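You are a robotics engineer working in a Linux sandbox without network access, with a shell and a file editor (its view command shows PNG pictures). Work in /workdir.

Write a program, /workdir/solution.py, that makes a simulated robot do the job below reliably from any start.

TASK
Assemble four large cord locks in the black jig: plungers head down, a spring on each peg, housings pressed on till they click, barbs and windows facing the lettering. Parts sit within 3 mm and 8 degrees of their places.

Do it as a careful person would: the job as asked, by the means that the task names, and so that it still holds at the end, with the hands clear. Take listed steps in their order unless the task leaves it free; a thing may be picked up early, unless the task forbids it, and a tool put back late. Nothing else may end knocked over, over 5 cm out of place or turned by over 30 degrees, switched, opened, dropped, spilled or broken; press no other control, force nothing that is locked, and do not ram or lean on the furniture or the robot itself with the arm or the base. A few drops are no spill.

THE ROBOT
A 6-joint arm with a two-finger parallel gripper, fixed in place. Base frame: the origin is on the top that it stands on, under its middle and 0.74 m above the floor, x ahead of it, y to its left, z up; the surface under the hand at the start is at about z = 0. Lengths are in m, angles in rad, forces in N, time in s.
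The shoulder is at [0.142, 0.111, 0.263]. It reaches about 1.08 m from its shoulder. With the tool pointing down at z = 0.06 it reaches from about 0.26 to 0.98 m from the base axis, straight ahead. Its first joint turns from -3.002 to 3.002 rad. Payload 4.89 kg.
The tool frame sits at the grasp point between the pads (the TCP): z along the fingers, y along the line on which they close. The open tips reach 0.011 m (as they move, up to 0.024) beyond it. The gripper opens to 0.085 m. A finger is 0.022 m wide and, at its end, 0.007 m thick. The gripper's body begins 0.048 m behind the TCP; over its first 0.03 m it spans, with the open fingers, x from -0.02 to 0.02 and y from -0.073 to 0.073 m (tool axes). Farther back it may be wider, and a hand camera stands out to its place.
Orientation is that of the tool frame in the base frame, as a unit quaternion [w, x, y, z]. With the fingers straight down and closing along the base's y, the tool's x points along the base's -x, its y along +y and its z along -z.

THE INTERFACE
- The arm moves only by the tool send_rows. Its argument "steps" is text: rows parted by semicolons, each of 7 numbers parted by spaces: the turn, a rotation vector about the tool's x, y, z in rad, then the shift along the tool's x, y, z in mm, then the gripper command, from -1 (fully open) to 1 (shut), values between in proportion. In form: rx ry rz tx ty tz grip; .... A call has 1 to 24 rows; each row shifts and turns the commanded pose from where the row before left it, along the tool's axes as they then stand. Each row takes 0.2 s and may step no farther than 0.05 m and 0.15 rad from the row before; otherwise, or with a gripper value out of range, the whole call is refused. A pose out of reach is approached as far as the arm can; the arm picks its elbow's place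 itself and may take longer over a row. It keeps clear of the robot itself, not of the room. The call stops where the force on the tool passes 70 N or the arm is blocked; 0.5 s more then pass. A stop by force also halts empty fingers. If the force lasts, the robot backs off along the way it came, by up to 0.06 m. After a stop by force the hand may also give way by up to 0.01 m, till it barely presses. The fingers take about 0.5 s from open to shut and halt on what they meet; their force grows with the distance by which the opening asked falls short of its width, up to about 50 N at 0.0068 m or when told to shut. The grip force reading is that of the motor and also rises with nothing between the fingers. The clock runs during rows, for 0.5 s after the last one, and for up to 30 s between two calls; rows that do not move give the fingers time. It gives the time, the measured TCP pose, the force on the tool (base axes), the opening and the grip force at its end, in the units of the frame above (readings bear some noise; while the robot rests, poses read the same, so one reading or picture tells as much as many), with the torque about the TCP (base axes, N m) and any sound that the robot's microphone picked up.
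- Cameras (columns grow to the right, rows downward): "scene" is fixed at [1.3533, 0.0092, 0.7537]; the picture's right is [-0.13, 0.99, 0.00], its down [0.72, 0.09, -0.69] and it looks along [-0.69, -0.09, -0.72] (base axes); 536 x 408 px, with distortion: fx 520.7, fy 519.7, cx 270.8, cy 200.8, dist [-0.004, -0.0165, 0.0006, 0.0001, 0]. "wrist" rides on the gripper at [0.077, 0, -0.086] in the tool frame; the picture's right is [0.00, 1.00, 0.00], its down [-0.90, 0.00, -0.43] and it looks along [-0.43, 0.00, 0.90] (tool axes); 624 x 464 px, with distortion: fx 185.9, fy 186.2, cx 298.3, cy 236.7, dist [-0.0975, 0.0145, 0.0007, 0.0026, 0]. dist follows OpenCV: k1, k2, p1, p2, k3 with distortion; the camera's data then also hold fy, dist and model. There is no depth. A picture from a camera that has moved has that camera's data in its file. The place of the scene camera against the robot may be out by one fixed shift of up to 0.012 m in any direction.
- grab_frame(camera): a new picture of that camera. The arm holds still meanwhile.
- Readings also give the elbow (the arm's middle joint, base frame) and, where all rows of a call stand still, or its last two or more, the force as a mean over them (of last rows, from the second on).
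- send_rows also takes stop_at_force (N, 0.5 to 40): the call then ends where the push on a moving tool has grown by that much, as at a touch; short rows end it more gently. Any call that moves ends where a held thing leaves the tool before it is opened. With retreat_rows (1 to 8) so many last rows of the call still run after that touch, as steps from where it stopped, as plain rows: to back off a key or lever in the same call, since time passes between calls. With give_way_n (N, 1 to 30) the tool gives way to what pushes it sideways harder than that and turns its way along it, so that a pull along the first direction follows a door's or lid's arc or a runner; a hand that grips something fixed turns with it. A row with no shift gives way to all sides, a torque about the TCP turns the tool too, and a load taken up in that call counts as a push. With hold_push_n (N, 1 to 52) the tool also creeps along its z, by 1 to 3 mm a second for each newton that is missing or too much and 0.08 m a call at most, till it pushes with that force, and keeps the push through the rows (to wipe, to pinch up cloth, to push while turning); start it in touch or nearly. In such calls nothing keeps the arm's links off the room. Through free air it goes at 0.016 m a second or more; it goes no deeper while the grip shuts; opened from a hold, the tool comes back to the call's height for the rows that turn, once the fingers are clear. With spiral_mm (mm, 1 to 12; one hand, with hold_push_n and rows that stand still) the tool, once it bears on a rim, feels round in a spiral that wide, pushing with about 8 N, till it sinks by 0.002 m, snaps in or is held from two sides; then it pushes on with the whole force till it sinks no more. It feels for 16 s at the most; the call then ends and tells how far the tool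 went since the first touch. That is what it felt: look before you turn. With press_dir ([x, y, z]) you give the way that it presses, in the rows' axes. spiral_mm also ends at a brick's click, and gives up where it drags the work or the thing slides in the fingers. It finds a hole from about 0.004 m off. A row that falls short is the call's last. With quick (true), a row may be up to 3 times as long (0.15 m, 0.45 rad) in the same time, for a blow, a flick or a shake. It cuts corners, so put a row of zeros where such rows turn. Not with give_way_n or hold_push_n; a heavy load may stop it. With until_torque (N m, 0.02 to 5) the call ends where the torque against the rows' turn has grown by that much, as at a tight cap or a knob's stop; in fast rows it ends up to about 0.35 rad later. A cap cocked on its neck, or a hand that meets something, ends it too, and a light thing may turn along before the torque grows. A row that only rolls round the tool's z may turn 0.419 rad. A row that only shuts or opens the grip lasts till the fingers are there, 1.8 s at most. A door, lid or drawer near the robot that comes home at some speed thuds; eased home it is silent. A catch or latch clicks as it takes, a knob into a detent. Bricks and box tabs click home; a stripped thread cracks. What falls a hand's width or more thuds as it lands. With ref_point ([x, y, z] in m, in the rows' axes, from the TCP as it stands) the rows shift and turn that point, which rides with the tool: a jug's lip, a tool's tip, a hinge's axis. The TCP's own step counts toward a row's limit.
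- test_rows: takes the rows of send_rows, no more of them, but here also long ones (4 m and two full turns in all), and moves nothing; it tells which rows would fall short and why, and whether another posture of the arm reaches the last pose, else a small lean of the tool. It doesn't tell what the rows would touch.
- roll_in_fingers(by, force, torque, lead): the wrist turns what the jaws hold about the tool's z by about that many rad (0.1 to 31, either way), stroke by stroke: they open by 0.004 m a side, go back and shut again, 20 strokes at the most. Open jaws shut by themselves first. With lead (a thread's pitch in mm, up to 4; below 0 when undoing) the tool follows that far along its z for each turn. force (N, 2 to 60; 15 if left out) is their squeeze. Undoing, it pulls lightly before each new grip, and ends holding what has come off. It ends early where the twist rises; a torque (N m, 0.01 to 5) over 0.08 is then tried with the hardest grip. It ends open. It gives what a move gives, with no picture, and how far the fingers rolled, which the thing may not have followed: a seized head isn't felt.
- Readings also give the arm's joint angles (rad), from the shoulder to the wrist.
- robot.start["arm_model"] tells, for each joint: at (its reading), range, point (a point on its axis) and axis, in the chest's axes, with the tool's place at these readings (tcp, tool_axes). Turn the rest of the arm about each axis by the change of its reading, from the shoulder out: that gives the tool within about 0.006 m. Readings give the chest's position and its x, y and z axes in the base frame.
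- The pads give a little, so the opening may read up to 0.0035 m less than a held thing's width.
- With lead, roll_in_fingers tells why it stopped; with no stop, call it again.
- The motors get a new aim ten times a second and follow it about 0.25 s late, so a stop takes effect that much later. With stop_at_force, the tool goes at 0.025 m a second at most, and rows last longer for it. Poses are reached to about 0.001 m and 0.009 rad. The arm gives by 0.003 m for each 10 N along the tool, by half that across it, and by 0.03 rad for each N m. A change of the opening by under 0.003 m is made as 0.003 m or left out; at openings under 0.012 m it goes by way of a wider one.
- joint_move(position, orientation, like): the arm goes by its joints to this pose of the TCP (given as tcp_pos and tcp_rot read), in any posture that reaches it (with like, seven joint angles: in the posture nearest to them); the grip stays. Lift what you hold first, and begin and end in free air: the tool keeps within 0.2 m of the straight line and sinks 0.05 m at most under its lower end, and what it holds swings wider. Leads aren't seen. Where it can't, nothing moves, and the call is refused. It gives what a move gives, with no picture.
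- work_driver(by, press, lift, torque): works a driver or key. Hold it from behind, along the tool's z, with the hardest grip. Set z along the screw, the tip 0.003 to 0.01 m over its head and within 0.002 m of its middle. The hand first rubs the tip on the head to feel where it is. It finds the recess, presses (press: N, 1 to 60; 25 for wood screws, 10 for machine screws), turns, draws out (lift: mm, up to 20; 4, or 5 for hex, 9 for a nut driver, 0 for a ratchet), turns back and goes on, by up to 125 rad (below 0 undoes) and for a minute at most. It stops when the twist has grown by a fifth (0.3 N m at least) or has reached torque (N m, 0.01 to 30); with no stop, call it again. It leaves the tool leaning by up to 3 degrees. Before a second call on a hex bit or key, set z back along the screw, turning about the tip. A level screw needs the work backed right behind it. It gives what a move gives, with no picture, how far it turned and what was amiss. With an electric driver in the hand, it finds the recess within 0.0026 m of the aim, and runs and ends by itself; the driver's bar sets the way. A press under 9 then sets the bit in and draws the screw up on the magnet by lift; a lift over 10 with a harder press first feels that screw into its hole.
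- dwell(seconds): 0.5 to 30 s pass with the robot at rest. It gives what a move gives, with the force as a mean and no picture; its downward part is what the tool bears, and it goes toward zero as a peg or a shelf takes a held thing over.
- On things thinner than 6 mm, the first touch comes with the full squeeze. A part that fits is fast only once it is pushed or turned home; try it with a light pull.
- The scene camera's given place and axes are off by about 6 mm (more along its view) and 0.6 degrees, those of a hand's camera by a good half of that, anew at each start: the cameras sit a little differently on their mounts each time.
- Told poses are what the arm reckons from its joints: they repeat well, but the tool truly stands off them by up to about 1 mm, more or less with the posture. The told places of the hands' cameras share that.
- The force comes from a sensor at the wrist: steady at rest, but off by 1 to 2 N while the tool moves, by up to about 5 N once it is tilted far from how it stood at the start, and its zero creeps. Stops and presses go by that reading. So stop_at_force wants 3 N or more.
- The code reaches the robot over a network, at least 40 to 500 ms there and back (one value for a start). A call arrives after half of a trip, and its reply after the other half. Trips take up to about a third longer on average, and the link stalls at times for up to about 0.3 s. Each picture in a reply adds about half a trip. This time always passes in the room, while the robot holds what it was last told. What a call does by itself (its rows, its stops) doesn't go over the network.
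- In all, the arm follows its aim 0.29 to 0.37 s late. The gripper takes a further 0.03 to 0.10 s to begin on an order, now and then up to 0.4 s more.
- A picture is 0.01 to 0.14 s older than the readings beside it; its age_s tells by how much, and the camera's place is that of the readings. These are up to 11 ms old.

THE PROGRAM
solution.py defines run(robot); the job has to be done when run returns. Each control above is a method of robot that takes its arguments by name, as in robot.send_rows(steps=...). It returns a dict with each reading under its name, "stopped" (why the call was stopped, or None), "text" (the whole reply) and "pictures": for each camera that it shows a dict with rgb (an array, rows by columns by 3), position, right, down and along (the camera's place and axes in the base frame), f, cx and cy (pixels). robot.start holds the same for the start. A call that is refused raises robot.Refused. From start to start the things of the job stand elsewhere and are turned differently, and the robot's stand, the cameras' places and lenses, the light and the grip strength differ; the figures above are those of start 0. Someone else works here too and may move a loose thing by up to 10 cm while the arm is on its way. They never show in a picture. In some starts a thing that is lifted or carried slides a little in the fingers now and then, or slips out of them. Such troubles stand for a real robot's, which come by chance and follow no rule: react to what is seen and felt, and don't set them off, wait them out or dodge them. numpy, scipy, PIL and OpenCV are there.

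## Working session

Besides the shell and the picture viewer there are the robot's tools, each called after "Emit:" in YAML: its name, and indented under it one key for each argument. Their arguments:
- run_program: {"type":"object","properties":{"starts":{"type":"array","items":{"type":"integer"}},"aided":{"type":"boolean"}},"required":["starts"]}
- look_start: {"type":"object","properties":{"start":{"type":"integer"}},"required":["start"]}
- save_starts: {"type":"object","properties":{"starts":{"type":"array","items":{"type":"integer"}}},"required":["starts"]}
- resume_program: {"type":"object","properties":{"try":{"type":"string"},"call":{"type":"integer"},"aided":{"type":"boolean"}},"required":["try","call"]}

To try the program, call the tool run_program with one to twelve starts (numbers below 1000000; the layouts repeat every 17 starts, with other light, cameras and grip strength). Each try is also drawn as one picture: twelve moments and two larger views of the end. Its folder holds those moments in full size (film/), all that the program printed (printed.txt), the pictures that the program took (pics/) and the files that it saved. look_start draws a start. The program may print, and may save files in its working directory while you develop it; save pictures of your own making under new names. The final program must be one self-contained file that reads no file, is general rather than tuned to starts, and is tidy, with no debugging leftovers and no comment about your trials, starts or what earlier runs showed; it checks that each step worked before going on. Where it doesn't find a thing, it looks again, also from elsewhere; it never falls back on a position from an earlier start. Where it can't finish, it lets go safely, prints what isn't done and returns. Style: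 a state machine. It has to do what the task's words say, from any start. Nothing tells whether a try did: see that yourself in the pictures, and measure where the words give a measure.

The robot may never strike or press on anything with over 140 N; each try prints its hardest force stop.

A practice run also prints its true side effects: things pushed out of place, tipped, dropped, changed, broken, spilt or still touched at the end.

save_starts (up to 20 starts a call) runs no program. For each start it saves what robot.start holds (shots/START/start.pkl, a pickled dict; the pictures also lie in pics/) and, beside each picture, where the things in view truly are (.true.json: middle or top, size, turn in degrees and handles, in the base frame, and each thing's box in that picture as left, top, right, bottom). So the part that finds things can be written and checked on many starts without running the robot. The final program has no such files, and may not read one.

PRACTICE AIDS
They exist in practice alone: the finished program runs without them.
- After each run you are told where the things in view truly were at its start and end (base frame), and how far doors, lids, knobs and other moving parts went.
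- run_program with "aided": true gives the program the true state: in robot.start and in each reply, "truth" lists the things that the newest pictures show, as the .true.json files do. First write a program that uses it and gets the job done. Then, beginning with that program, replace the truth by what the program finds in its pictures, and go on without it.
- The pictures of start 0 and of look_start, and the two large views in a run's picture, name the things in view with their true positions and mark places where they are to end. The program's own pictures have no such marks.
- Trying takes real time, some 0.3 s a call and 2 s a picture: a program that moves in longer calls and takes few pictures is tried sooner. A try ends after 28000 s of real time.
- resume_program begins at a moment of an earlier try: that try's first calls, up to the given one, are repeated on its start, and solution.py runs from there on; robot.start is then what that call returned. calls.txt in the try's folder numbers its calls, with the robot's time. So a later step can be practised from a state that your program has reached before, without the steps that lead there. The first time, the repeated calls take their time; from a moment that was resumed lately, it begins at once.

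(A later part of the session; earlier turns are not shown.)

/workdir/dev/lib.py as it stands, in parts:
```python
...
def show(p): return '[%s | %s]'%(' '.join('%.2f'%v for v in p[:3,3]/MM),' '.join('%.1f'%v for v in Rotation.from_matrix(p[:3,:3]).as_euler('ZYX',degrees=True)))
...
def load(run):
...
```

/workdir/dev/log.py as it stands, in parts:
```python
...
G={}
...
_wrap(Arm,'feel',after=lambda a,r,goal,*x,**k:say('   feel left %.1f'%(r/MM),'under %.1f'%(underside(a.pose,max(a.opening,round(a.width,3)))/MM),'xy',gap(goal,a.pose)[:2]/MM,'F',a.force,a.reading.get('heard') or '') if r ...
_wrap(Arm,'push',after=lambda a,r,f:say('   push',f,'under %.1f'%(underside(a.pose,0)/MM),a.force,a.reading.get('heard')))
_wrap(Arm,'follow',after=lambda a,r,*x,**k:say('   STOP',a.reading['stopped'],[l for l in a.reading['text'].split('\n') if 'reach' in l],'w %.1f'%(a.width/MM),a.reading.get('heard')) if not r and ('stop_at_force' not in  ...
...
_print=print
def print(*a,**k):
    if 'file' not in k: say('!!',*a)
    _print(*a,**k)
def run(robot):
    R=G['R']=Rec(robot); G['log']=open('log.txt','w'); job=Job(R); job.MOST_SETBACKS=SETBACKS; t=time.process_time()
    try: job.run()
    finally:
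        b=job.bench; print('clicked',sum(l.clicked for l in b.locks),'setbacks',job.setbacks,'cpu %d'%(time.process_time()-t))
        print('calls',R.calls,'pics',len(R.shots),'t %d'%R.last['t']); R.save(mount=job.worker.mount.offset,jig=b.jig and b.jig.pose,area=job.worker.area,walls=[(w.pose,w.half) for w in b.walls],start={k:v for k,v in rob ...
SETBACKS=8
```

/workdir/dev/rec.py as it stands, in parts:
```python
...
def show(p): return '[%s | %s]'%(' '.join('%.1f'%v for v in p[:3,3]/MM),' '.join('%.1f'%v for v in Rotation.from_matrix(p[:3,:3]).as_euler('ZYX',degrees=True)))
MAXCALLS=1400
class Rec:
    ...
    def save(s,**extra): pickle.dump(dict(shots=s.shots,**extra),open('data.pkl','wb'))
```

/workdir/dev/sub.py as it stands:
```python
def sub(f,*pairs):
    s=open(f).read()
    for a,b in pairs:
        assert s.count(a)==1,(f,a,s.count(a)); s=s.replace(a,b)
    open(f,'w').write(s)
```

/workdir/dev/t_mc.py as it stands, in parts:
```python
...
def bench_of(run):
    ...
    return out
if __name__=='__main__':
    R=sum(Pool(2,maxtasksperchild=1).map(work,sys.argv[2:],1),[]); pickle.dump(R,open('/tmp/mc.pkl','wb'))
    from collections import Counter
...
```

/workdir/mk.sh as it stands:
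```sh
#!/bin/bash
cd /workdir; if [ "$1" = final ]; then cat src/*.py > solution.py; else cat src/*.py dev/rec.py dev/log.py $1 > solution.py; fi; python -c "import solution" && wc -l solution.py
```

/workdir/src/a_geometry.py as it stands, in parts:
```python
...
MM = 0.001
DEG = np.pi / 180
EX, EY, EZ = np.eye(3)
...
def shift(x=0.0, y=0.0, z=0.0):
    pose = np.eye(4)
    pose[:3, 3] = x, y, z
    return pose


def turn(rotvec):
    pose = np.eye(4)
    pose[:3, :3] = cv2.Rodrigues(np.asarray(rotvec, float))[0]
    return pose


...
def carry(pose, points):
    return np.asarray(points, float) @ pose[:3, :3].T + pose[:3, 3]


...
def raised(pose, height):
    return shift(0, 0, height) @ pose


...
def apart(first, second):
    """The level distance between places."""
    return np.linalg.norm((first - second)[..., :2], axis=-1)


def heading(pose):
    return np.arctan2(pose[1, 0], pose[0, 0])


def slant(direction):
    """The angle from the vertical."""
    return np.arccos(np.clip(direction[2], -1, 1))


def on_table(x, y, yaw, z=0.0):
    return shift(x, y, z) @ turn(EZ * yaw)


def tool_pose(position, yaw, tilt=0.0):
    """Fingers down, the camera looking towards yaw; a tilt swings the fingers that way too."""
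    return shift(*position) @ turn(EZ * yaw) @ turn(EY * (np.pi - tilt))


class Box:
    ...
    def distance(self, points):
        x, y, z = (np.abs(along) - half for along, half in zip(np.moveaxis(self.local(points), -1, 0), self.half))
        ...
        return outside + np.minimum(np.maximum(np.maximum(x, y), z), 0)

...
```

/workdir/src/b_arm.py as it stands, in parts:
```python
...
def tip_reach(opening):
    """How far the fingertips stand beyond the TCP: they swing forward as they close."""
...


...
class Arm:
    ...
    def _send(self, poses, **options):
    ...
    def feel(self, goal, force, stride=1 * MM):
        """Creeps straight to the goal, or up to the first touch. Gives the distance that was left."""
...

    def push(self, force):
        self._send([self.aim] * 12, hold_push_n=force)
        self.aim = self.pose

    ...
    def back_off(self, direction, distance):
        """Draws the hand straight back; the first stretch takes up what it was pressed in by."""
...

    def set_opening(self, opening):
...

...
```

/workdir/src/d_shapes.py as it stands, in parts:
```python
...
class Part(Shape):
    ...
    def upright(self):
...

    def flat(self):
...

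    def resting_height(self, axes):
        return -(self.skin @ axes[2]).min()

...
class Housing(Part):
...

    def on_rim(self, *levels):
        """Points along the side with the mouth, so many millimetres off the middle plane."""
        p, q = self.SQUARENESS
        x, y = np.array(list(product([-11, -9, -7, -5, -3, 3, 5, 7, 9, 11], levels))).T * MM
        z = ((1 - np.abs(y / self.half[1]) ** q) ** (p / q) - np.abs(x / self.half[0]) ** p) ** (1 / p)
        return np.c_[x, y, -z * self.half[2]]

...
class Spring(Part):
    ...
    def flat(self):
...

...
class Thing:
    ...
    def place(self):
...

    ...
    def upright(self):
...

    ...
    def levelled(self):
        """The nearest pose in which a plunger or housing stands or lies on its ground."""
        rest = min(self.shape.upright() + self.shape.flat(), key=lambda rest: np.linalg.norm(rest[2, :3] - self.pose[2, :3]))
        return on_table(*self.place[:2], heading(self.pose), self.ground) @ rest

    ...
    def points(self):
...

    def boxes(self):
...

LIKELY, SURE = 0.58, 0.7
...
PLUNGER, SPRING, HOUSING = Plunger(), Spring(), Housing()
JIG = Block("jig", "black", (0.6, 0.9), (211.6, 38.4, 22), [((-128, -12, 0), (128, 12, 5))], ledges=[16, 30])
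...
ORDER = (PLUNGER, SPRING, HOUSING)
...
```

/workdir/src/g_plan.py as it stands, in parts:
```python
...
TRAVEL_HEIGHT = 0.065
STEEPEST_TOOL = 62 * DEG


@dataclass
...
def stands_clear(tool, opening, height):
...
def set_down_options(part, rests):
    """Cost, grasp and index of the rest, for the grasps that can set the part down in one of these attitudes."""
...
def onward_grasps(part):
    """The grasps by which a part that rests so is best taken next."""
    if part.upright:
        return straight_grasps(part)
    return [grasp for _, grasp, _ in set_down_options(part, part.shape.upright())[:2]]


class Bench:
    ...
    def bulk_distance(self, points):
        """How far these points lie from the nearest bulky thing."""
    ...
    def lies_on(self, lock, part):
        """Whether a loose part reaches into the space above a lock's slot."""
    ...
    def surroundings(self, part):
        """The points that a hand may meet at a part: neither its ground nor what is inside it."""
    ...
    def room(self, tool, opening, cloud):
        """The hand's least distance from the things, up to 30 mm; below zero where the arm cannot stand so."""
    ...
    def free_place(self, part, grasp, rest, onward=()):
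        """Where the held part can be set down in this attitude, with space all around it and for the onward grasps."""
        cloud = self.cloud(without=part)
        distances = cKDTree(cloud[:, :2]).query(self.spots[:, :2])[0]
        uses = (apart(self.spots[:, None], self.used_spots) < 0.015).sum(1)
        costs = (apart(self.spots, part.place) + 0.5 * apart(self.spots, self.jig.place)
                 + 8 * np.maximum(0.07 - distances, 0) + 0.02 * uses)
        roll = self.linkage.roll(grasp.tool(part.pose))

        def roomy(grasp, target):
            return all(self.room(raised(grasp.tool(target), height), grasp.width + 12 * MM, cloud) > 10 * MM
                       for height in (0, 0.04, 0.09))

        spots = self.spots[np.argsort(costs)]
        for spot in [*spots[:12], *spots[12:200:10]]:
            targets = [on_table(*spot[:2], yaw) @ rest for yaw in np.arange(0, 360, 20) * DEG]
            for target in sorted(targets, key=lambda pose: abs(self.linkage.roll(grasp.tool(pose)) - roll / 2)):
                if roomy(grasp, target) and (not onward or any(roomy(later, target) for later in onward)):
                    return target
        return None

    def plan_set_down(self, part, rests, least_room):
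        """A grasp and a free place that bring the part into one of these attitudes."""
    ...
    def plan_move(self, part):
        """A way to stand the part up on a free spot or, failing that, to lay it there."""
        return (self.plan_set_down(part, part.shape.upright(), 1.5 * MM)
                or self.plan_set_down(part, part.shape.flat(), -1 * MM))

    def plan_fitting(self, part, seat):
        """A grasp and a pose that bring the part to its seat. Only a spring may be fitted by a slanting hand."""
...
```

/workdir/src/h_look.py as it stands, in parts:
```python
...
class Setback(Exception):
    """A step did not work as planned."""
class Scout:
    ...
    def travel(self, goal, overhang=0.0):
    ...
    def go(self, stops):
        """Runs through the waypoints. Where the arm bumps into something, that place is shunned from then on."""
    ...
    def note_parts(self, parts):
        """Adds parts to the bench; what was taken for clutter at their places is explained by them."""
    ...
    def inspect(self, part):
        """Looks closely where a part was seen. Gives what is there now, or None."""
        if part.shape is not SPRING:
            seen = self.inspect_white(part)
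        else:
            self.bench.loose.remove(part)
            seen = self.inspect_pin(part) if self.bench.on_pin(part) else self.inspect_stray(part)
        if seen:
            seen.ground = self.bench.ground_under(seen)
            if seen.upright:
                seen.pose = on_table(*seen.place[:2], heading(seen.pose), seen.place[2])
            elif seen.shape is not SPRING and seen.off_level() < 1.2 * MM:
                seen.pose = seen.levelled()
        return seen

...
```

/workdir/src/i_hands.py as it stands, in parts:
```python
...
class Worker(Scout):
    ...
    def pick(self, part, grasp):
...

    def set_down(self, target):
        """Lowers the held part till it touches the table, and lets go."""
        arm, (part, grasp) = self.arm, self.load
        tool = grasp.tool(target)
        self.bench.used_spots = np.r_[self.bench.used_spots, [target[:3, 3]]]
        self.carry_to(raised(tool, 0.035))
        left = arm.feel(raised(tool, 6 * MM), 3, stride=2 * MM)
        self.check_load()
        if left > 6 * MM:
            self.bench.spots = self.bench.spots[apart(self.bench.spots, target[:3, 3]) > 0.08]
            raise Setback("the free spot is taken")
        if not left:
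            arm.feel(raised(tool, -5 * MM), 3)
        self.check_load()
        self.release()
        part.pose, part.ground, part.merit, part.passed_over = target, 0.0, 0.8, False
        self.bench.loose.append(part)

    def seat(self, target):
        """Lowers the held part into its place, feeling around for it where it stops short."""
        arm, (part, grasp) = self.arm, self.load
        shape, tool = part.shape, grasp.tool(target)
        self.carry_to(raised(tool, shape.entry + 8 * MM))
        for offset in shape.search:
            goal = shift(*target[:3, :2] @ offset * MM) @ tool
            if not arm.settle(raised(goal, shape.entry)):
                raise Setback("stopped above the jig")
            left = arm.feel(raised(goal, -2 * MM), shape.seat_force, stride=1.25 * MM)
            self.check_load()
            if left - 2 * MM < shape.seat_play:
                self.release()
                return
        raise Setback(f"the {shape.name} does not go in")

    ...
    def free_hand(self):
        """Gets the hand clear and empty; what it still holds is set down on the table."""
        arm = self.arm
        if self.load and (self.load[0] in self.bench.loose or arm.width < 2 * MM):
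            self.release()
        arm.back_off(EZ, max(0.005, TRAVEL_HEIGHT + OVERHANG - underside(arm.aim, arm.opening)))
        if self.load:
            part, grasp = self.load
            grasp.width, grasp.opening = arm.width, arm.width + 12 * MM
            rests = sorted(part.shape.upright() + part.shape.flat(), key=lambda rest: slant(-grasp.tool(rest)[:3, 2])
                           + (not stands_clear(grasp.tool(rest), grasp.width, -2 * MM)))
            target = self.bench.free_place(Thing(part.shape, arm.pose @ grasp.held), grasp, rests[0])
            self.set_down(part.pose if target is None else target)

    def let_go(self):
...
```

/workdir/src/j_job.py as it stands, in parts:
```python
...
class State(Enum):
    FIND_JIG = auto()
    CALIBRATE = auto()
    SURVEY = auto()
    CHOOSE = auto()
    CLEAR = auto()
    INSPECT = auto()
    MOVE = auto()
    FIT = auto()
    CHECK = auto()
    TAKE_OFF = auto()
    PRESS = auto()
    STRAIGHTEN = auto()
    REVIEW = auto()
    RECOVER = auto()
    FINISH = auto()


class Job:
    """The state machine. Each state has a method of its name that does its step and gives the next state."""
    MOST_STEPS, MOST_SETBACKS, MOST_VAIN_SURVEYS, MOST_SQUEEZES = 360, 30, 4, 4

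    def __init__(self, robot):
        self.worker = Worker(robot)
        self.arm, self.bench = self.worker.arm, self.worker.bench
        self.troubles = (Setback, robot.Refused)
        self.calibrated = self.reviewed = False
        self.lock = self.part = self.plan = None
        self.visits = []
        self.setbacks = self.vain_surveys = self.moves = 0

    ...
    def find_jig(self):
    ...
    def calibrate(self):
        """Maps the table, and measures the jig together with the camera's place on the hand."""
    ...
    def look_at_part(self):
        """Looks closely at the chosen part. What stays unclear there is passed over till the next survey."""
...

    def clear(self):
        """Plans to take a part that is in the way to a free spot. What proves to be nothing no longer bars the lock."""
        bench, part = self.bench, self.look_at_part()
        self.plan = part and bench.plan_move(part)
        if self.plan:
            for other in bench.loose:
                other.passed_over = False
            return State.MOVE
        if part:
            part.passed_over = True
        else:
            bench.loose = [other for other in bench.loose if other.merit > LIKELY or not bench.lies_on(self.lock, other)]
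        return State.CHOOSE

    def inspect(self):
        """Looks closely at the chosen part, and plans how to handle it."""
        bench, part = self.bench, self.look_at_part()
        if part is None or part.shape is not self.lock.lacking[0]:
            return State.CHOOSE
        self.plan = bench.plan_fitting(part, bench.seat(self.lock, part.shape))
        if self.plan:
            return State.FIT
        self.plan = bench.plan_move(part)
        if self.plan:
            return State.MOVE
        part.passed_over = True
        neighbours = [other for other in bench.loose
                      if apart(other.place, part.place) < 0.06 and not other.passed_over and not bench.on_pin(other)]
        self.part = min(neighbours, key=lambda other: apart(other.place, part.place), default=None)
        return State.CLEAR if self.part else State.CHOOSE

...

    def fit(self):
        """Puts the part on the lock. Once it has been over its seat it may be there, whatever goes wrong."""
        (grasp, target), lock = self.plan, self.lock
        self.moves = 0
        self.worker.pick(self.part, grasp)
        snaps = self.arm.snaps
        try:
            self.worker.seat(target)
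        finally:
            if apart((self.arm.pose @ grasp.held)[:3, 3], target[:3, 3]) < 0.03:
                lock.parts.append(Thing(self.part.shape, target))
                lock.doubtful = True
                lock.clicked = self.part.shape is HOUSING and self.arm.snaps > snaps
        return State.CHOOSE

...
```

```bash
cd /workdir && python - <<'E'
exec(open('dev/sub.py').read())
sub('src/d_shapes.py',
('''    def resting_height(self, axes):''','''    def overturned(self):
        return []

    def rests(self):
        """All poses in which it stays on a level top."""
        return self.upright() + self.flat() + self.overturned()

    def resting_height(self, axes):'''),
('''    def on_rim(self, *levels):''','''    def overturned(self):
        return [shift(0, 0, self.half[2]) @ turn(EX * np.pi)]

    def on_rim(self, *levels):'''),
('rest = min(self.shape.upright() + self.shape.flat(), key','rest = min(self.shape.rests(), key'))
sub('src/b_arm.py',
('''    def push(self, force):
        self._send([self.aim] * 12, hold_push_n=force)
''','''    def push(self, force, way=np.zeros(3)):
        """Bears down with this force, going a level way meanwhile."""
        poses = [shift(*way * share) @ self.aim for share in np.arange(1, 13) / 12]
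        self._send(poses, hold_push_n=force, press_dir=(-self.aim[2, :3]).tolist())
'''))
sub('src/g_plan.py',
('''STEEPEST_TOOL = 62 * DEG
''','''STEEPEST_TOOL = 62 * DEG
DRAG_LENGTH = 0.045
'''),
('''    return [grasp for _, grasp, _ in set_down_options(part, part.shape.upright())[:2]]
''','''    options = set_down_options(part, part.shape.upright()) or set_down_options(part, part.shape.flat())
    return [grasp for _, grasp, _ in options[:2]]
'''),
('''        costs = (apart(self.spots, part.place) + 0.5 * apart(self.spots, self.jig.place)
                 + 8 * np.maximum(0.07 - distances, 0) + 0.02 * uses)
''','''        costs = (apart(self.spots, part.place) + 0.5 * apart(self.spots, self.jig.place) + 0.02 * uses
                 + 8 * np.maximum(0.07 - distances, 0) + 2.5 * np.maximum(0.2 - self.bulk_distance(self.spots), 0))
'''),
('''        """A way to stand the part up on a free spot or, failing that, to lay it there."""
        return (self.plan_set_down(part, part.shape.upright(), 1.5 * MM)
                or self.plan_set_down(part, part.shape.flat(), -1 * MM))
''','''        """A way to stand the part up on a free spot or, failing that, to get it there at all."""
        return (self.plan_set_down(part, part.shape.upright(), 1.5 * MM)
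                or self.plan_set_down(part, part.shape.flat(), -1 * MM)
                or self.plan_set_down(part, part.shape.overturned(), -1 * MM))

    def plan_drag(self, part):
        """A pose of the shut fingers on the part's top, and a free way along which they draw it towards the open table."""
        cloud, skin = self.surroundings(part), part.points()
        things, top = cKDTree(cloud[:, :2]), skin[skin[:, 2] > skin[:, 2].max() - 1 * MM].mean(0)

        def clearance(way):
            return min([things.query((skin + way)[:, :2])[0].min()] + [wall.distance(skin + way).min() for wall in self.walls])

        least = min(clearance(0.0) - 1 * MM, 3 * MM)
        ways = [DRAG_LENGTH * turn(EZ * yaw)[:3, 0] for yaw in np.arange(0, 360, 15) * DEG]
        ways = [way for way in ways if all(clearance(way * share) > least for share in np.arange(1, 10) / 9)]
        ways.sort(key=lambda way: apart(self.spots, part.place + way).min(initial=1.0) - clearance(way))
        for way, tilt, yaw in product(ways[:5], np.array([0, 20, -20, 35, -35, 50, -50]) * DEG, np.arange(0, 360, 20) * DEG):
            tool = shift(*top) @ tool_pose((0, 0, 0), yaw, tilt) @ shift(-11 * MM * np.sign(tilt), 0, -tip_reach(0))
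            if all(self.room(shift(*step) @ tool, 0.0, cloud) > 2 * MM
                   for step in (0 * way, way / 2, way, EZ * 0.04, way + EZ * 0.04, EZ * 0.08)):
                return tool, way
        return None
'''))
sub('src/i_hands.py',
('''    def set_down(self, target):
        """Lowers the held part till it touches the table, and lets go."""
''','''    def set_down(self, target, leeway=0.012):
        """Lowers the held part till it touches, and lets go if that is within the leeway above the table."""
'''),
('''        if left > 6 * MM:
            self.bench.spots''','''        if left + 6 * MM > leeway:
            self.bench.spots'''),
('''    def seat(self, target):''','''    def drag(self, part, tool, way):
        """Presses lightly on a part's top with shut fingers, and draws it along."""
        arm = self.arm
        arm.set_opening(0.0)
        self.travel(raised(tool, 0.03))
        if not 0 < arm.feel(raised(tool, -4 * MM), 3, stride=1.5 * MM) < 9 * MM:
            raise Setback(f"the {part.shape.name} is not felt where it was seen")
        arm.push(4, way)
        arm.back_off(EZ, 0.04)
        part.pose, part.merit = shift(*way) @ part.pose, SURE

    def seat(self, target):'''),
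('''            rests = sorted(part.shape.upright() + part.shape.flat(), key=lambda rest: slant(-grasp.tool(rest)[:3, 2])
                           + (not stands_clear(grasp.tool(rest), grasp.width, -2 * MM)))
            target = self.bench.free_place(Thing(part.shape, arm.pose @ grasp.held), grasp, rests[0])
            self.set_down(part.pose if target is None else target)
''','''            rest = min(part.shape.rests(), key=lambda rest: slant(-grasp.tool(rest)[:3, 2])
                       + (not stands_clear(grasp.tool(rest), grasp.width, -2 * MM)))
            target = self.bench.free_place(Thing(part.shape, arm.pose @ grasp.held), grasp, rest)
            self.set_down(part.pose if target is None else target, leeway=0.03)
'''))
sub('src/j_job.py',
('''    MOVE = auto()
''','''    MOVE = auto()
    DRAG = auto()
'''),
('''    MOST_STEPS, MOST_SETBACKS, MOST_VAIN_SURVEYS, MOST_SQUEEZES = 360, 30, 4, 4
''','''    MOST_STEPS, MOST_SETBACKS, MOST_VAIN_SURVEYS, MOST_SQUEEZES, MOST_DRAGS = 360, 30, 4, 4, 10
'''),
('self.setbacks = self.vain_surveys = self.moves = 0','self.setbacks = self.vain_surveys = self.moves = self.drags = 0'),
('''    def clear(self):
        """Plans to take a part that is in the way to a free spot. What proves to be nothing no longer bars the lock."""
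        bench, part = self.bench, self.look_at_part()
        self.plan = part and bench.plan_move(part)
        if self.plan:
            for other in bench.loose:
                other.passed_over = False
            return State.MOVE
''','''    def plan_removal(self, may_drag):
        """Plans to carry the chosen part to a free spot, or else to drag it. Gives the state for that, or None."""
        self.plan = self.bench.plan_move(self.part)
        if self.plan:
            return State.MOVE
        self.plan = may_drag and self.drags < self.MOST_DRAGS and self.bench.plan_drag(self.part)
        return State.DRAG if self.plan else None

    def clear(self):
        """Plans to remove a part that is in the way. What proves to be nothing no longer bars the lock."""
        bench, part = self.bench, self.look_at_part()
        removal = part and self.plan_removal(may_drag=bench.lies_on(self.lock, part))
        if removal:
            for other in bench.loose:
                other.passed_over = False
            return removal
'''),
('''        self.plan = bench.plan_move(part)
        if self.plan:
            return State.MOVE
        part.passed_over = True
''','''        removal = self.plan_removal(may_drag=self.vain_surveys > 0)
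        if removal:
            return removal
        part.passed_over = True
'''),
('''    def fit(self):''','''    def drag(self):
        """Draws a part out of a place where the fingers cannot get round it."""
        self.drags += 1
        self.worker.drag(self.part, *self.plan)
        return State.CHOOSE

    def fit(self):'''))
s=open('dev/t_mc.py').read()
s=s.replace("if __name__=='__main__':\n","""def redo(run):
    sc,V=bench_of(run); b=sc.bench; out=[]
    for r in pickle.load(open('/tmp/mc0.pkl','rb')):
        if r[0]!=run or r[4]: continue
        shape={x.name:x for x in ORDER}[r[1]]
        for l in b.locks:
            l.parts=[]
            for s in ORDER[:ORDER.index(shape)]: l.parts.append(Thing(s,b.seat(l,s)))
        p=Thing(shape,r[3].copy(),.8,.8); b.loose=[p]; how=''; t=time.process_time()
        for k in range(4):
            if b.plan_fitting(p,b.seat(b.locks[1],shape)) or b.plan_move(p): how+='move'; break
            pl=b.plan_drag(p)
            if not pl: how=None if not how else how+'STUCK'; break
            e=carry(pl[0],[[x,0,tip_reach(0)] for x in(-.011,.011)]); assert abs(e[:,2].min()-p.points()[:,2].max())<.0012
            how+='drag '; p.pose=shift(*pl[1])@p.pose
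        out.append((*r[:4],how,time.process_time()-t,r[6]))
    return out
if N==0: work=redo
if __name__=='__main__':
""")
open('dev/t_mc.py','w').write(s)
E
cp /tmp/mc.pkl /tmp/mc0.pkl; time timeout 570 python dev/t_mc.py 0 039_start10{0,2,3,4,5,6,7,8}
```

```text
('housing', np.int64(0)) {'drag move': 1} t max 3.3
('housing', np.int64(1)) {'drag move': 1} t max 3.4
('housing', np.int64(2)) {'drag move': 1} t max 4.6
('housing', np.int64(3)) {'move': 14, 'drag move': 4} t max 12.9
('plunger', np.int64(1)) {'drag drag drag drag ': 1} t max 5.7
('plunger', np.int64(2)) {'drag move': 1} t max 2.9
('spring', np.int64(0)) {None: 1} t max 44.7
('spring', np.int64(1)) {'drag move': 2, None: 1} t max 5.5
100 spring 1 [ 784 -385] yaw 150 {'wall': 0, 'bulk': 4, 'block': 35}
107 spring 0 [ 621 -123] yaw 112 {'block': 1}
real	1m47.189s
user	2m48.624s
sys	0m0.229s
```

```bash
cd /workdir && python - <<'E'
exec(open('dev/sub.py').read())
sub('src/h_look.py',
('''            if seen:
                self.note_parts([seen])
''','''            if seen:
                if seen.upright:  # being round, it is best taken along the nearest block
                    block = min(self.bench.blocks, key=lambda block: block.boxes()[0].distance(seen.place))
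                    seen.pose = on_table(*seen.place[:2], heading(block.pose) + np.pi / 2, seen.place[2])
                self.note_parts([seen])
'''))
E
cat > /tmp/t.py <<'E'
import sys; sys.argv=['x','1']
s=open('/workdir/dev/t_mc.py').read(); exec(s[:s.index("if __name__")])
for r in pickle.load(open('/tmp/mc0.pkl','rb')):
    if r[4]: continue
    if r[0][-3:]=='103' and r[1]=='plunger':
        sc,_=bench_of(r[0]); b=sc.bench; p=Thing(PLUNGER,r[3].copy(),.8,.8); b.loose=[p]
        for k in range(5):
            if b.plan_move(p): print('move'); break
            pl=b.plan_drag(p); print(p.place,pl[1]/MM,slant(-pl[0][:3,2])/DEG); p.pose=shift(*pl[1])@p.pose
        print([(show(x.pose),x.shape.name) for x in b.blocks])
    if r[0][-3:]=='107' and r[1]=='spring':
        sc,_=bench_of(r[0]); b=sc.bench; p=Thing(SPRING,on_table(*r[3][:2,3],heading(b.jig.pose)+np.pi/2,r[3][2,3]),.8,.8); b.loose=[p]
        for l in b.locks: l.parts=[Thing(PLUNGER,b.seat(l,PLUNGER))]
        t=time.time(); pl=b.plan_fitting(p,b.seat(b.locks[1],SPRING)); print(pl and show(pl[0].held),time.time()-t, b.jig.place)
E
python /tmp/t.py
```

```text
[ 1.01 -0.35  0.  ] [-11.65  43.47   0.  ] 35.00000000000002
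[ 1.   -0.31  0.  ] [-11.65  43.47   0.  ] 20.00000000000001
[ 0.98 -0.26  0.  ] [31.82 31.82  0.  ] 20.00000000000001
[ 1.02 -0.23  0.  ] [31.82 31.82  0.  ] 35.00000000000002
[ 1.05 -0.2   0.  ] [22.5  38.97  0.  ] 35.00000000000002
[('[752.52 -194.82 0.00 | -180.0 0.0 0.0]', 'jig'), ('[718.83 -13.88 -0.04 | 165.8 -0.0 0.0]', 'spring rack'), ('[752.13 -286.05 -0.00 | -0.1 -0.0 0.0]', 'housing rack'), ('[857.21 -100.34 -0.14 | -0.1 -0.0 -0.0]', 'plunger rack')]
None 45.159090757369995 [ 0.7  -0.14  0.  ]
```

```bash
cd /workdir && python - <<'E'
exec(open('dev/sub.py').read())
sub('src/g_plan.py',(".min(initial=1.0) - clearance(way))",".min(initial=1.0) - min(clearance(way), 0.025))"))
import pickle,numpy as np
d=pickle.load(open('runs/039_start106/data.pkl','rb'))
open('dev/x_106.py','w').write('''
def run(robot):
    R=G['R']=Rec(robot); G['log']=open('log.txt','w'); job=Job(R); w=job.worker; b=job.bench; arm=job.arm
    w.mount.offset=np.array(%r); b.jig=Thing(JIG,np.array(%r)); w.area=np.array(%r); w.lowest=.034
    b.walls=[Box(np.array(p),-np.array(h),np.array(h)) for p,h in %r]
    job.calibrated=True; job.MOST_SETBACKS=6
    for k,l in enumerate(b.locks):
        for s in ORDER[:3 if k<2 else 2]: l.parts.append(Thing(s,b.seat(l,s)))
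        l.clicked=k<2
    job.find_jig=lambda: State.SURVEY
    job.run()
    R.save(); G['log'].close(); _print(open('log.txt').read())
'''%(d['mount'].tolist(),d['jig'].tolist(),d['area'].tolist(),[(p.tolist(),h.tolist()) for p,h in d['walls']]))
E
sed -i "s/_wrap(Arm,'push',after=lambda a,r,f:say/_wrap(Arm,'push',after=lambda a,r,f,*w:say/" dev/log.py
python /tmp/t.py 2>&1 | head -5; ./mk.sh dev/x_106.py
```

```text
[ 1.01 -0.35  0.  ] [-11.65  43.47   0.  ] 35.00000000000002
[ 1.   -0.31  0.  ] [-11.65  43.47   0.  ] 20.00000000000001
[ 0.98 -0.26  0.  ] [-11.65  43.47   0.  ] 20.00000000000001
move
[('[752.52 -194.82 0.00 | -180.0 0.0 0.0]', 'jig'), ('[718.83 -13.88 -0.04 | 165.8 -0.0 0.0]', 'spring rack'), ('[752.13 -286.05 -0.00 | -0.1 -0.0 0.0]', 'housing rack'), ('[857.21 -100.34 -0.14 | -0.1 -0.0 -0.0]', 'plunger rack')]
2504 solution.py
```

Emit:
resume_program:
  try: "039_start106"
  call: 920

```text
start 106: the program ran to its end; ended at 2578 s after 386 calls; force stops 0; side effects: none; picture: runs/040_start106/film.png
truly, at the start (base frame, m): large lock plunger middle [0.909, -0.07, 0.012], turned 88.0 degrees; large lock plunger middle [0.716, -0.286, 0.012], turned 129.0 degrees; large lock plunger middle [0.496, -0.241, 0.012], turned 127.0 degrees; large lock plunger middle [0.521, -0.316, 0.012], turned 35.0 degrees; large lock housing middle [0.748, -0.381, 0.007], turned 31.0 degrees; large lock housing middle [0.69, -0.373, 0.007], turned -43.0 degrees; large lock housing middle [0.536, -0.069, 0.007], turned -151.0 degrees; large lock housing middle [0.847, -0.362, 0.007], turned -23.0 degrees; red cord tip middle [0.349, -0.264, 0.006], turned 180.0 degrees; yellow cord tip middle [0.394, -0.264, 0.006], turned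 -180.0 degrees; red cord tip middle [0.308, -0.264, 0.006], turned -180.0 degrees; yellow cord tip middle [0.435, -0.264, 0.006], turned 180.0 degrees; white cord tip middle [0.263, -0.264, 0.006], turned 180.0 degrees; white cord tip middle [0.222, -0.264, 0.006], turned -180.0 degrees; red drawcord middle [0.328, -0.178, 0.003]; yellow drawcord middle [0.415, -0.178, 0.003]
truly, at the end (base frame, m): large lock housing middle [0.729, -0.245, 0.037], turned 180.0 degrees; large lock housing middle [0.625, -0.245, 0.037], turned 180.0 degrees; large lock housing middle [0.781, -0.245, 0.037], turned 180.0 degrees; large lock housing middle [0.677, -0.245, 0.037], turned 180.0 degrees; spring rack middle [0.696, -0.067, 0.011], turned 173.0 degrees; plunger rack middle [0.807, -0.15, 0.007], turned 180.0 degrees; housing rack middle [0.703, -0.335, 0.011], turned 180.0 degrees; yellow cord tip middle [0.435, -0.264, 0.006], turned 180.0 degrees; yellow drawcord middle [0.415, -0.178, 0.003]; yellow cord tip middle [0.394, -0.264, 0.006], turned -180.0 degrees; leaflet middle [0.713, -0.519, 0.133], turned 180.0 degrees; red cord tip middle [0.349, -0.264, 0.006], turned 180.0 degrees; red drawcord middle [0.328, -0.178, 0.003]; red cord tip middle [0.308, -0.264, 0.006], turned -180.0 degrees
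.1 ] F [0.8 0.  0.9] 
 198 2231    feel left 4.8 under 0.8 xy [ 0.1  -0.48] F [ 0.  -0.5  1. ] 
 208 2248 insp housing [537.8 -172.2 7.1 | 119.7 0.0 -90.0] 0.88 lead 6.0 gr 0 no truth
 208 2248 == move 3 housing
 208 2248 pick w43.2 o55.2 tilt 55 camz 0.82 held [-6.5 0.0 17.5 | -90.0 0.0 145.0] under 0.8
 212 2258    there True 0.91 [-0.57 -0.52 -0.01]
 215 2266    feel left 2.6 under 0.2 xy [-0.49 -0.78] F [-1.4  1.4  1.5] 
 220 2274    STOP stopped in row 8: the held thing left the tool; the commanded pose is now the measured one [] w 0.0 None
 220 2274 !! move: the part has slipped from the fingers
 220 2274 == recover 3 housing
 225 2279 == survey 3 housing
 261 2347 [('h', 0.81, 802, -198)]
 267 2365 insp housing [801.6 -198.1 13.8 | -1.5 0.0 180.0] 0.78 lead 2.9 gr 0 no truth
 267 2365 == move 3 housing
 267 2365 pick w43.2 o55.2 tilt 35 camz -0.57 held [-5.0 -0.0 17.5 | 90.0 -0.0 35.0] under 1.0
 270 2374    there True 0.87 [-0.21  0.06 -0.01]
 281 2401    feel left 5.0 under -0.2 xy [ 0.01 -1.  ] F [-1.5  0.   0.1] 
 292 2419 insp housing [873.5 -67.7 7.1 | -20.4 0.0 -90.0] 0.89 lead 6.0 gr 0 no truth
 292 2419 == move 3 housing
 292 2419 pick w43.2 o55.2 tilt 55 camz 0.82 held [-6.5 0.0 17.5 | -90.0 0.0 145.0] under 0.8
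 296 2427    there True 0.92 [ 0.33  0.56 -0.02]
 302 2439    feel left 1.5 under -1.1 xy [-0.34  0.45] F [ 1.8 -1.9  3.6] 
 309 2458    feel left 5.4 under 0.6 xy [-0.27 -0.06] F [-1.6  1.3  1.1] 
 319 2471 insp housing [874.0 -45.8 14.1 | -80.8 0.0 0.0] 0.85 lead 2.7 gr 0 no truth
 319 2471 == fit 3 housing
 319 2471 pick w13.7 o25.7 tilt 0 camz 0.00 held [0.0 0.0 18.1 | 0.0 0.0 180.0] under 8.1
 323 2482    there True 0.88 [-0.29 -0.04  0.01]
 332 2507    feel left 2.4 under 33.1 xy [ 0.29 -0.14] F [ 0.2 -0.4  1. ] 
 342 2518 seated housing True [-0.7 -0.0 0.4 | -0.2 0.0 -0.4] 0.86 lead 2.9 no truth
 342 2518 == press 3 housing
 347 2527    feel left 3.4 under 51.2 xy [ 0.08 -0.14] F [ 0.7 -0.1  0.9] 
 348 2530    push 20 under 49.3 [-3.7  0.5 21.4] snap
 358 2545 seated housing True [-0.3 0.7 -0.9 | -0.4 0.1 0.4] 0.88 lead 2.8 no truth
 358 2545 == review 3 housing
 364 2552 seated housing True [-0.3 0.7 -0.9 | -0.1 0.1 0.6] 0.90 lead 2.8 no truth
 370 2559 seated housing True [-0.3 0.7 -0.7 | -0.4 0.1 0.5] 0.90 lead 2.8 no truth
 376 2567 seated housing True [-0.3 0.8 -0.9 | -0.2 -0.0 -0.0] 0.89 lead 2.4 no truth
 382 2574 seated housing True [-0.3 0.9 -0.8 | -0.5 0.2 0.7] 0.89 lead 2.8 no truth
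 382 2574 == finish 3 housing
```

```bash
cd /workdir && sed -n '1,/ 198 2231/p' runs/040_start106/log.txt | cut -c1-170 | sed 's/no truth//; s/; the commanded.*one//' | grep -v "there\|== recover"; cat > /tmp/t.py <<'E'
import glob,re
from collections import Counter
n=Counter(); s=Counter(); rows=[]
for f in sorted(glob.glob('/workdir/runs/0[234]*/log.txt')):
    cur=None
    for l in open(f):
        m=re.search(r'pick w([\d.]+) o[\d.]+ tilt (\d+)',l)
        if m: cur=(m[1] if m[1] in('6.5','4.3','13.7','43.2') else 'other',int(m[2])>20, f.split('/')[3][:3]>='039'); n[cur]+=1
        if 'left the tool' in l and cur: s[cur]+=1; cur=None
for k in sorted(n): print(k,n[k],s[k],'%.0f%%'%(100*s[k]/n[k]))
E
python /tmp/t.py
```

```text
   0 1811 == survey None None
  19 1846 [('h', 0.79, 508, -391), ('h', 0.89, 887, -353)]
  26 1869 insp housing [886.9 -352.7 13.8 | -126.7 0.0 180.0] 0.87 lead 2.9 gr 0 
  26 1869 == move 2 housing
  26 1869 pick w43.2 o55.2 tilt 0 camz -0.00 held [0.0 0.0 16.0 | -90.0 0.0 0.0] under 7.8
  47 1916 insp housing [894.2 -234.3 13.8 | -120.0 0.0 -180.0] 0.87 lead 2.8 gr 0 
  47 1916 == move 2 housing
  47 1916 pick w43.2 o55.2 tilt 35 camz -0.57 held [-5.0 0.0 17.5 | -90.0 0.0 -35.0] under 1.0
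  53 1931    feel left 1.7 under -0.9 xy [0.11 0.16] F [0.  1.  2.4] 
  60 1951    feel left 4.4 under -1.0 xy [-0.06  0.46] F [ 2.6 -1.2  3.5] 
  70 1966 insp housing [873.9 -64.9 7.1 | -20.1 0.0 90.0] 0.88 lead 2.3 gr 0 
  70 1966 == move 2 housing
  70 1966 pick w43.2 o55.2 tilt 55 camz 0.82 held [-6.5 0.0 17.5 | 90.0 0.0 -145.0] under 0.8
  76 1982    feel left 2.2 under -0.2 xy [-0.29  0.01] F [-1.4 -0.8  1.2] 
  85 2003    feel left 4.0 under -0.5 xy [0.18 0.35] F [0.7 0.5 2. ] 
  96 2020 insp housing [852.9 -66.9 13.9 | 39.5 0.0 0.0] 0.92 lead 2.8 gr 0 
  96 2020 == fit 2 housing
  96 2020 pick w13.7 o25.7 tilt 0 camz 0.00 held [0.0 0.0 18.1 | 0.0 0.0 180.0] under 7.9
 108 2051    feel left 2.2 under 32.8 xy [-0.34 -0.18] F [-0.1 -0.7  2.1] 
 118 2062 seated housing True [-0.8 0.2 0.7 | -0.0 -0.0 -0.6] 0.87 lead 2.8 
 118 2062 == press 2 housing
 126 2077    feel left 3.5 under 51.3 xy [0.28 0.52] F [ 0.5 -0.6  1.5] 
 127 2080    push 20 under 49.2 [-2.8 -0.4 18.2] snap
 137 2094 seated housing True [-0.3 0.3 -0.8 | -0.4 0.2 0.1] 0.86 lead 2.5 
 144 2109 insp housing [507.2 -390.7 7.1 | 174.7 0.0 -90.0] 0.89 lead 4.9 gr 0 
 144 2109 == survey 3 None
 178 2175 [('h', 0.68, 508, -391)]
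 184 2196 insp housing [507.1 -390.8 7.1 | 174.8 0.0 -90.0] 0.89 lead 5.1 gr 0 
 184 2196 == move 3 housing
 184 2196 pick w42.6 o48.1 tilt 0 camz 0.00 held [3.0 0.0 16.0 | -72.0 0.0 90.0] under 1.1
 190 2210    feel left 2.1 under -0.4 xy [ 0.18 -0.1 ] F [0.8 0.  0.9] 
 198 2231    feel left 4.8 under 0.8 xy [ 0.1  -0.48] F [ 0.  -0.5  1. ] 
('13.7', False, False) 120 4 3%
('13.7', False, True) 42 5 12%
('4.3', False, False) 197 6 3%
('4.3', False, True) 38 2 5%
('4.3', True, False) 17 1 6%
('4.3', True, True) 1 0 0%
('43.2', False, False) 261 0 0%
('43.2', False, True) 13 0 0%
('43.2', True, False) 144 3 2%
('43.2', True, True) 49 6 12%
('6.5', False, False) 149 2 1%
('6.5', False, True) 44 6 14%
('other', False, False) 87 3 3%
('other', False, True) 24 2 8%
('other', True, False) 4 0 0%
('other', True, True) 6 0 0%
```

```bash
cd /workdir && cat > dev/x_drag.py <<'E'
def run(robot):
    R=G['R']=Rec(robot); G['log']=open('log.txt','w'); job=Job(R); w=job.worker; b=job.bench; arm=job.arm
    job.find_jig(); job.calibrate(); real=b.room; out=[]
    P=[p for p in b.loose if p.shape is HOUSING][:4]+[p for p in b.loose if p.shape is PLUNGER][:4]+[p for p in b.loose if p.shape is SPRING][:1]
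    for p,least in zip(P,(0,15,30,45,0,30,0,45,0)):
        try:
            p=w.inspect(p)
            if p is None: continue
            if p.shape is SPRING:
                gr,t=b.plan_set_down(p,SPRING.flat(),0); w.pick(p,gr); w.set_down(t); p=w.inspect(p)
            for k in range(2):
                b.room=lambda t,o,c: real(t,o,c) if slant(-t[:3,2])>=least*DEG else -1
                pl=b.plan_drag(p); b.room=real
                if not pl: out.append('noplan'); break
                a=p.place.copy(); z=p.place[2]; w.drag(p,*pl); q=w.inspect(p)
                out.append('%s z %.0f tilt %.0f way %s went %s z %s'%(p.shape.name,z/MM,slant(-pl[0][:3,2])/DEG,pl[1]/MM,q and (q.place-a)/MM,q and round(q.place[2]/MM)))
                p=q
                if p is None: break
        except Setback as e: out.append(str(e)); w.free_hand()
    _print('\n'.join(out))
E
./mk.sh dev/x_drag.py
```

```text
2512 solution.py
```

Emit:
run_program:
  starts: [108]
  aided: true

```text
start 108: the program ran to its end; ended at 826 s after 336 calls; force stops 0; side effects: none; picture: runs/041_start108/film.png
truly, at the start (base frame, m): large lock plunger middle [0.805, -0.371, 0.012], turned 71.0 degrees; large lock plunger middle [0.77, -0.375, 0.012], turned -69.0 degrees; large lock plunger middle [0.794, -0.318, 0.003], turned 140.0 degrees; large lock plunger middle [0.439, -0.325, 0.012], turned -52.0 degrees; large lock spring middle [0.449, -0.186, 0.023], turned -172.0 degrees; large lock housing middle [0.517, -0.313, 0.01], turned -53.0 degrees; large lock housing middle [0.889, -0.278, 0.007], turned 55.0 degrees; large lock housing middle [0.683, -0.131, 0.007], turned -33.0 degrees; large lock housing middle [0.574, -0.371, 0.007], turned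 -9.0 degrees; spring rack middle [0.506, -0.177, 0.011], turned -172.0 degrees; plunger rack middle [0.757, -0.2, 0.007], turned 180.0 degrees; housing rack middle [0.606, -0.411, 0.011], turned 171.0 degrees; yellow cord tip middle [0.385, -0.314, 0.006], turned 180.0 degrees; yellow drawcord middle [0.365, -0.228, 0.003]; yellow cord tip middle [0.343, -0.314, 0.006], turned 180.0 degrees; leaflet middle [0.662, -0.569, 0.133], turned 180.0 degrees
truly, at the end (base frame, m): large lock plunger middle [0.822, -0.366, 0.003], turned 126.0 degrees; large lock spring middle [0.562, -0.169, 0.023], turned -172.0 degrees; large lock plunger middle [0.77, -0.375, 0.012], turned -69.0 degrees; large lock spring middle [0.524, -0.174, 0.023], turned -172.0 degrees; large lock plunger middle [0.878, -0.341, 0.003], turned 140.0 degrees; large lock spring middle [0.487, -0.18, 0.023], turned -172.0 degrees; large lock plunger middle [0.438, -0.325, 0.012], turned -52.0 degrees; large lock spring middle [0.484, -0.003, 0.002], turned 130.0 degrees; large lock housing middle [0.516, -0.314, 0.01], turned -55.0 degrees; large lock housing middle [0.845, -0.279, 0.007], turned 55.0 degrees; large lock housing middle [0.63, -0.101, 0.007], turned -33.0 degrees; large lock housing middle [0.654, -0.362, 0.007], turned -9.0 degrees; spring rack middle [0.505, -0.177, 0.011], turned -172.0 degrees; yellow drawcord middle [0.365, -0.228, 0.003]; red drawcord middle [0.278, -0.228, 0.003]; yellow cord tip middle [0.385, -0.314, 0.006], turned 180.0 degrees
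housing z 7 tilt 0 way [43.47 11.65  0.  ] went [40.1  10.28  0.  ] z 7
housing z 7 tilt 0 way [45.  0.  0.] went [39.7  -0.69  0.  ] z 7
housing z 7 tilt 20 way [-11.65  43.47   0.  ] went [-10.77  42.37   0.  ] z 7
housing z 7 tilt 20 way [-43.47 -11.65   0.  ] went [-42.46 -12.28   0.  ] z 7
housing z 10 tilt 35 way [-43.47  11.65   0.  ] went None z None
housing z 7 tilt 50 way [-22.5  -38.97   0.  ] went [-21.77 -37.37   0.  ] z 7
housing z 7 tilt 50 way [-22.5   38.97   0.  ] went [-21.7   36.77  -0.  ] z 7
plunger z 3 tilt 0 way [ 43.47 -11.65   0.  ] went [ 41.23 -10.72   0.  ] z 3
plunger z 3 tilt 0 way [ 43.47 -11.65   0.  ] went [ 42.78 -12.23   0.  ] z 3
the plunger is not felt where it was seen
plunger z 11 tilt 0 way [31.82 31.82  0.  ] went None z None
the plunger is not felt where it was seen
spring z 2 tilt 0 way [ 0. 45.  0.] went [ 0.51 39.97  0.  ] z 2
spring z 2 tilt 0 way [ 0. 45.  0.] went [ 0.45 37.98  0.  ] z 2
```

```bash
cd /workdir
sed -i 's/^SETBACKS=8/SETBACKS=14/' dev/log.py; sed -i 's/^MAXCALLS=1400/MAXCALLS=2200/' dev/rec.py; ./mk.sh; df -h /workdir | tail -1
```

```text
2492 solution.py
/dev/vda        252G   14G   68G  17% /
```

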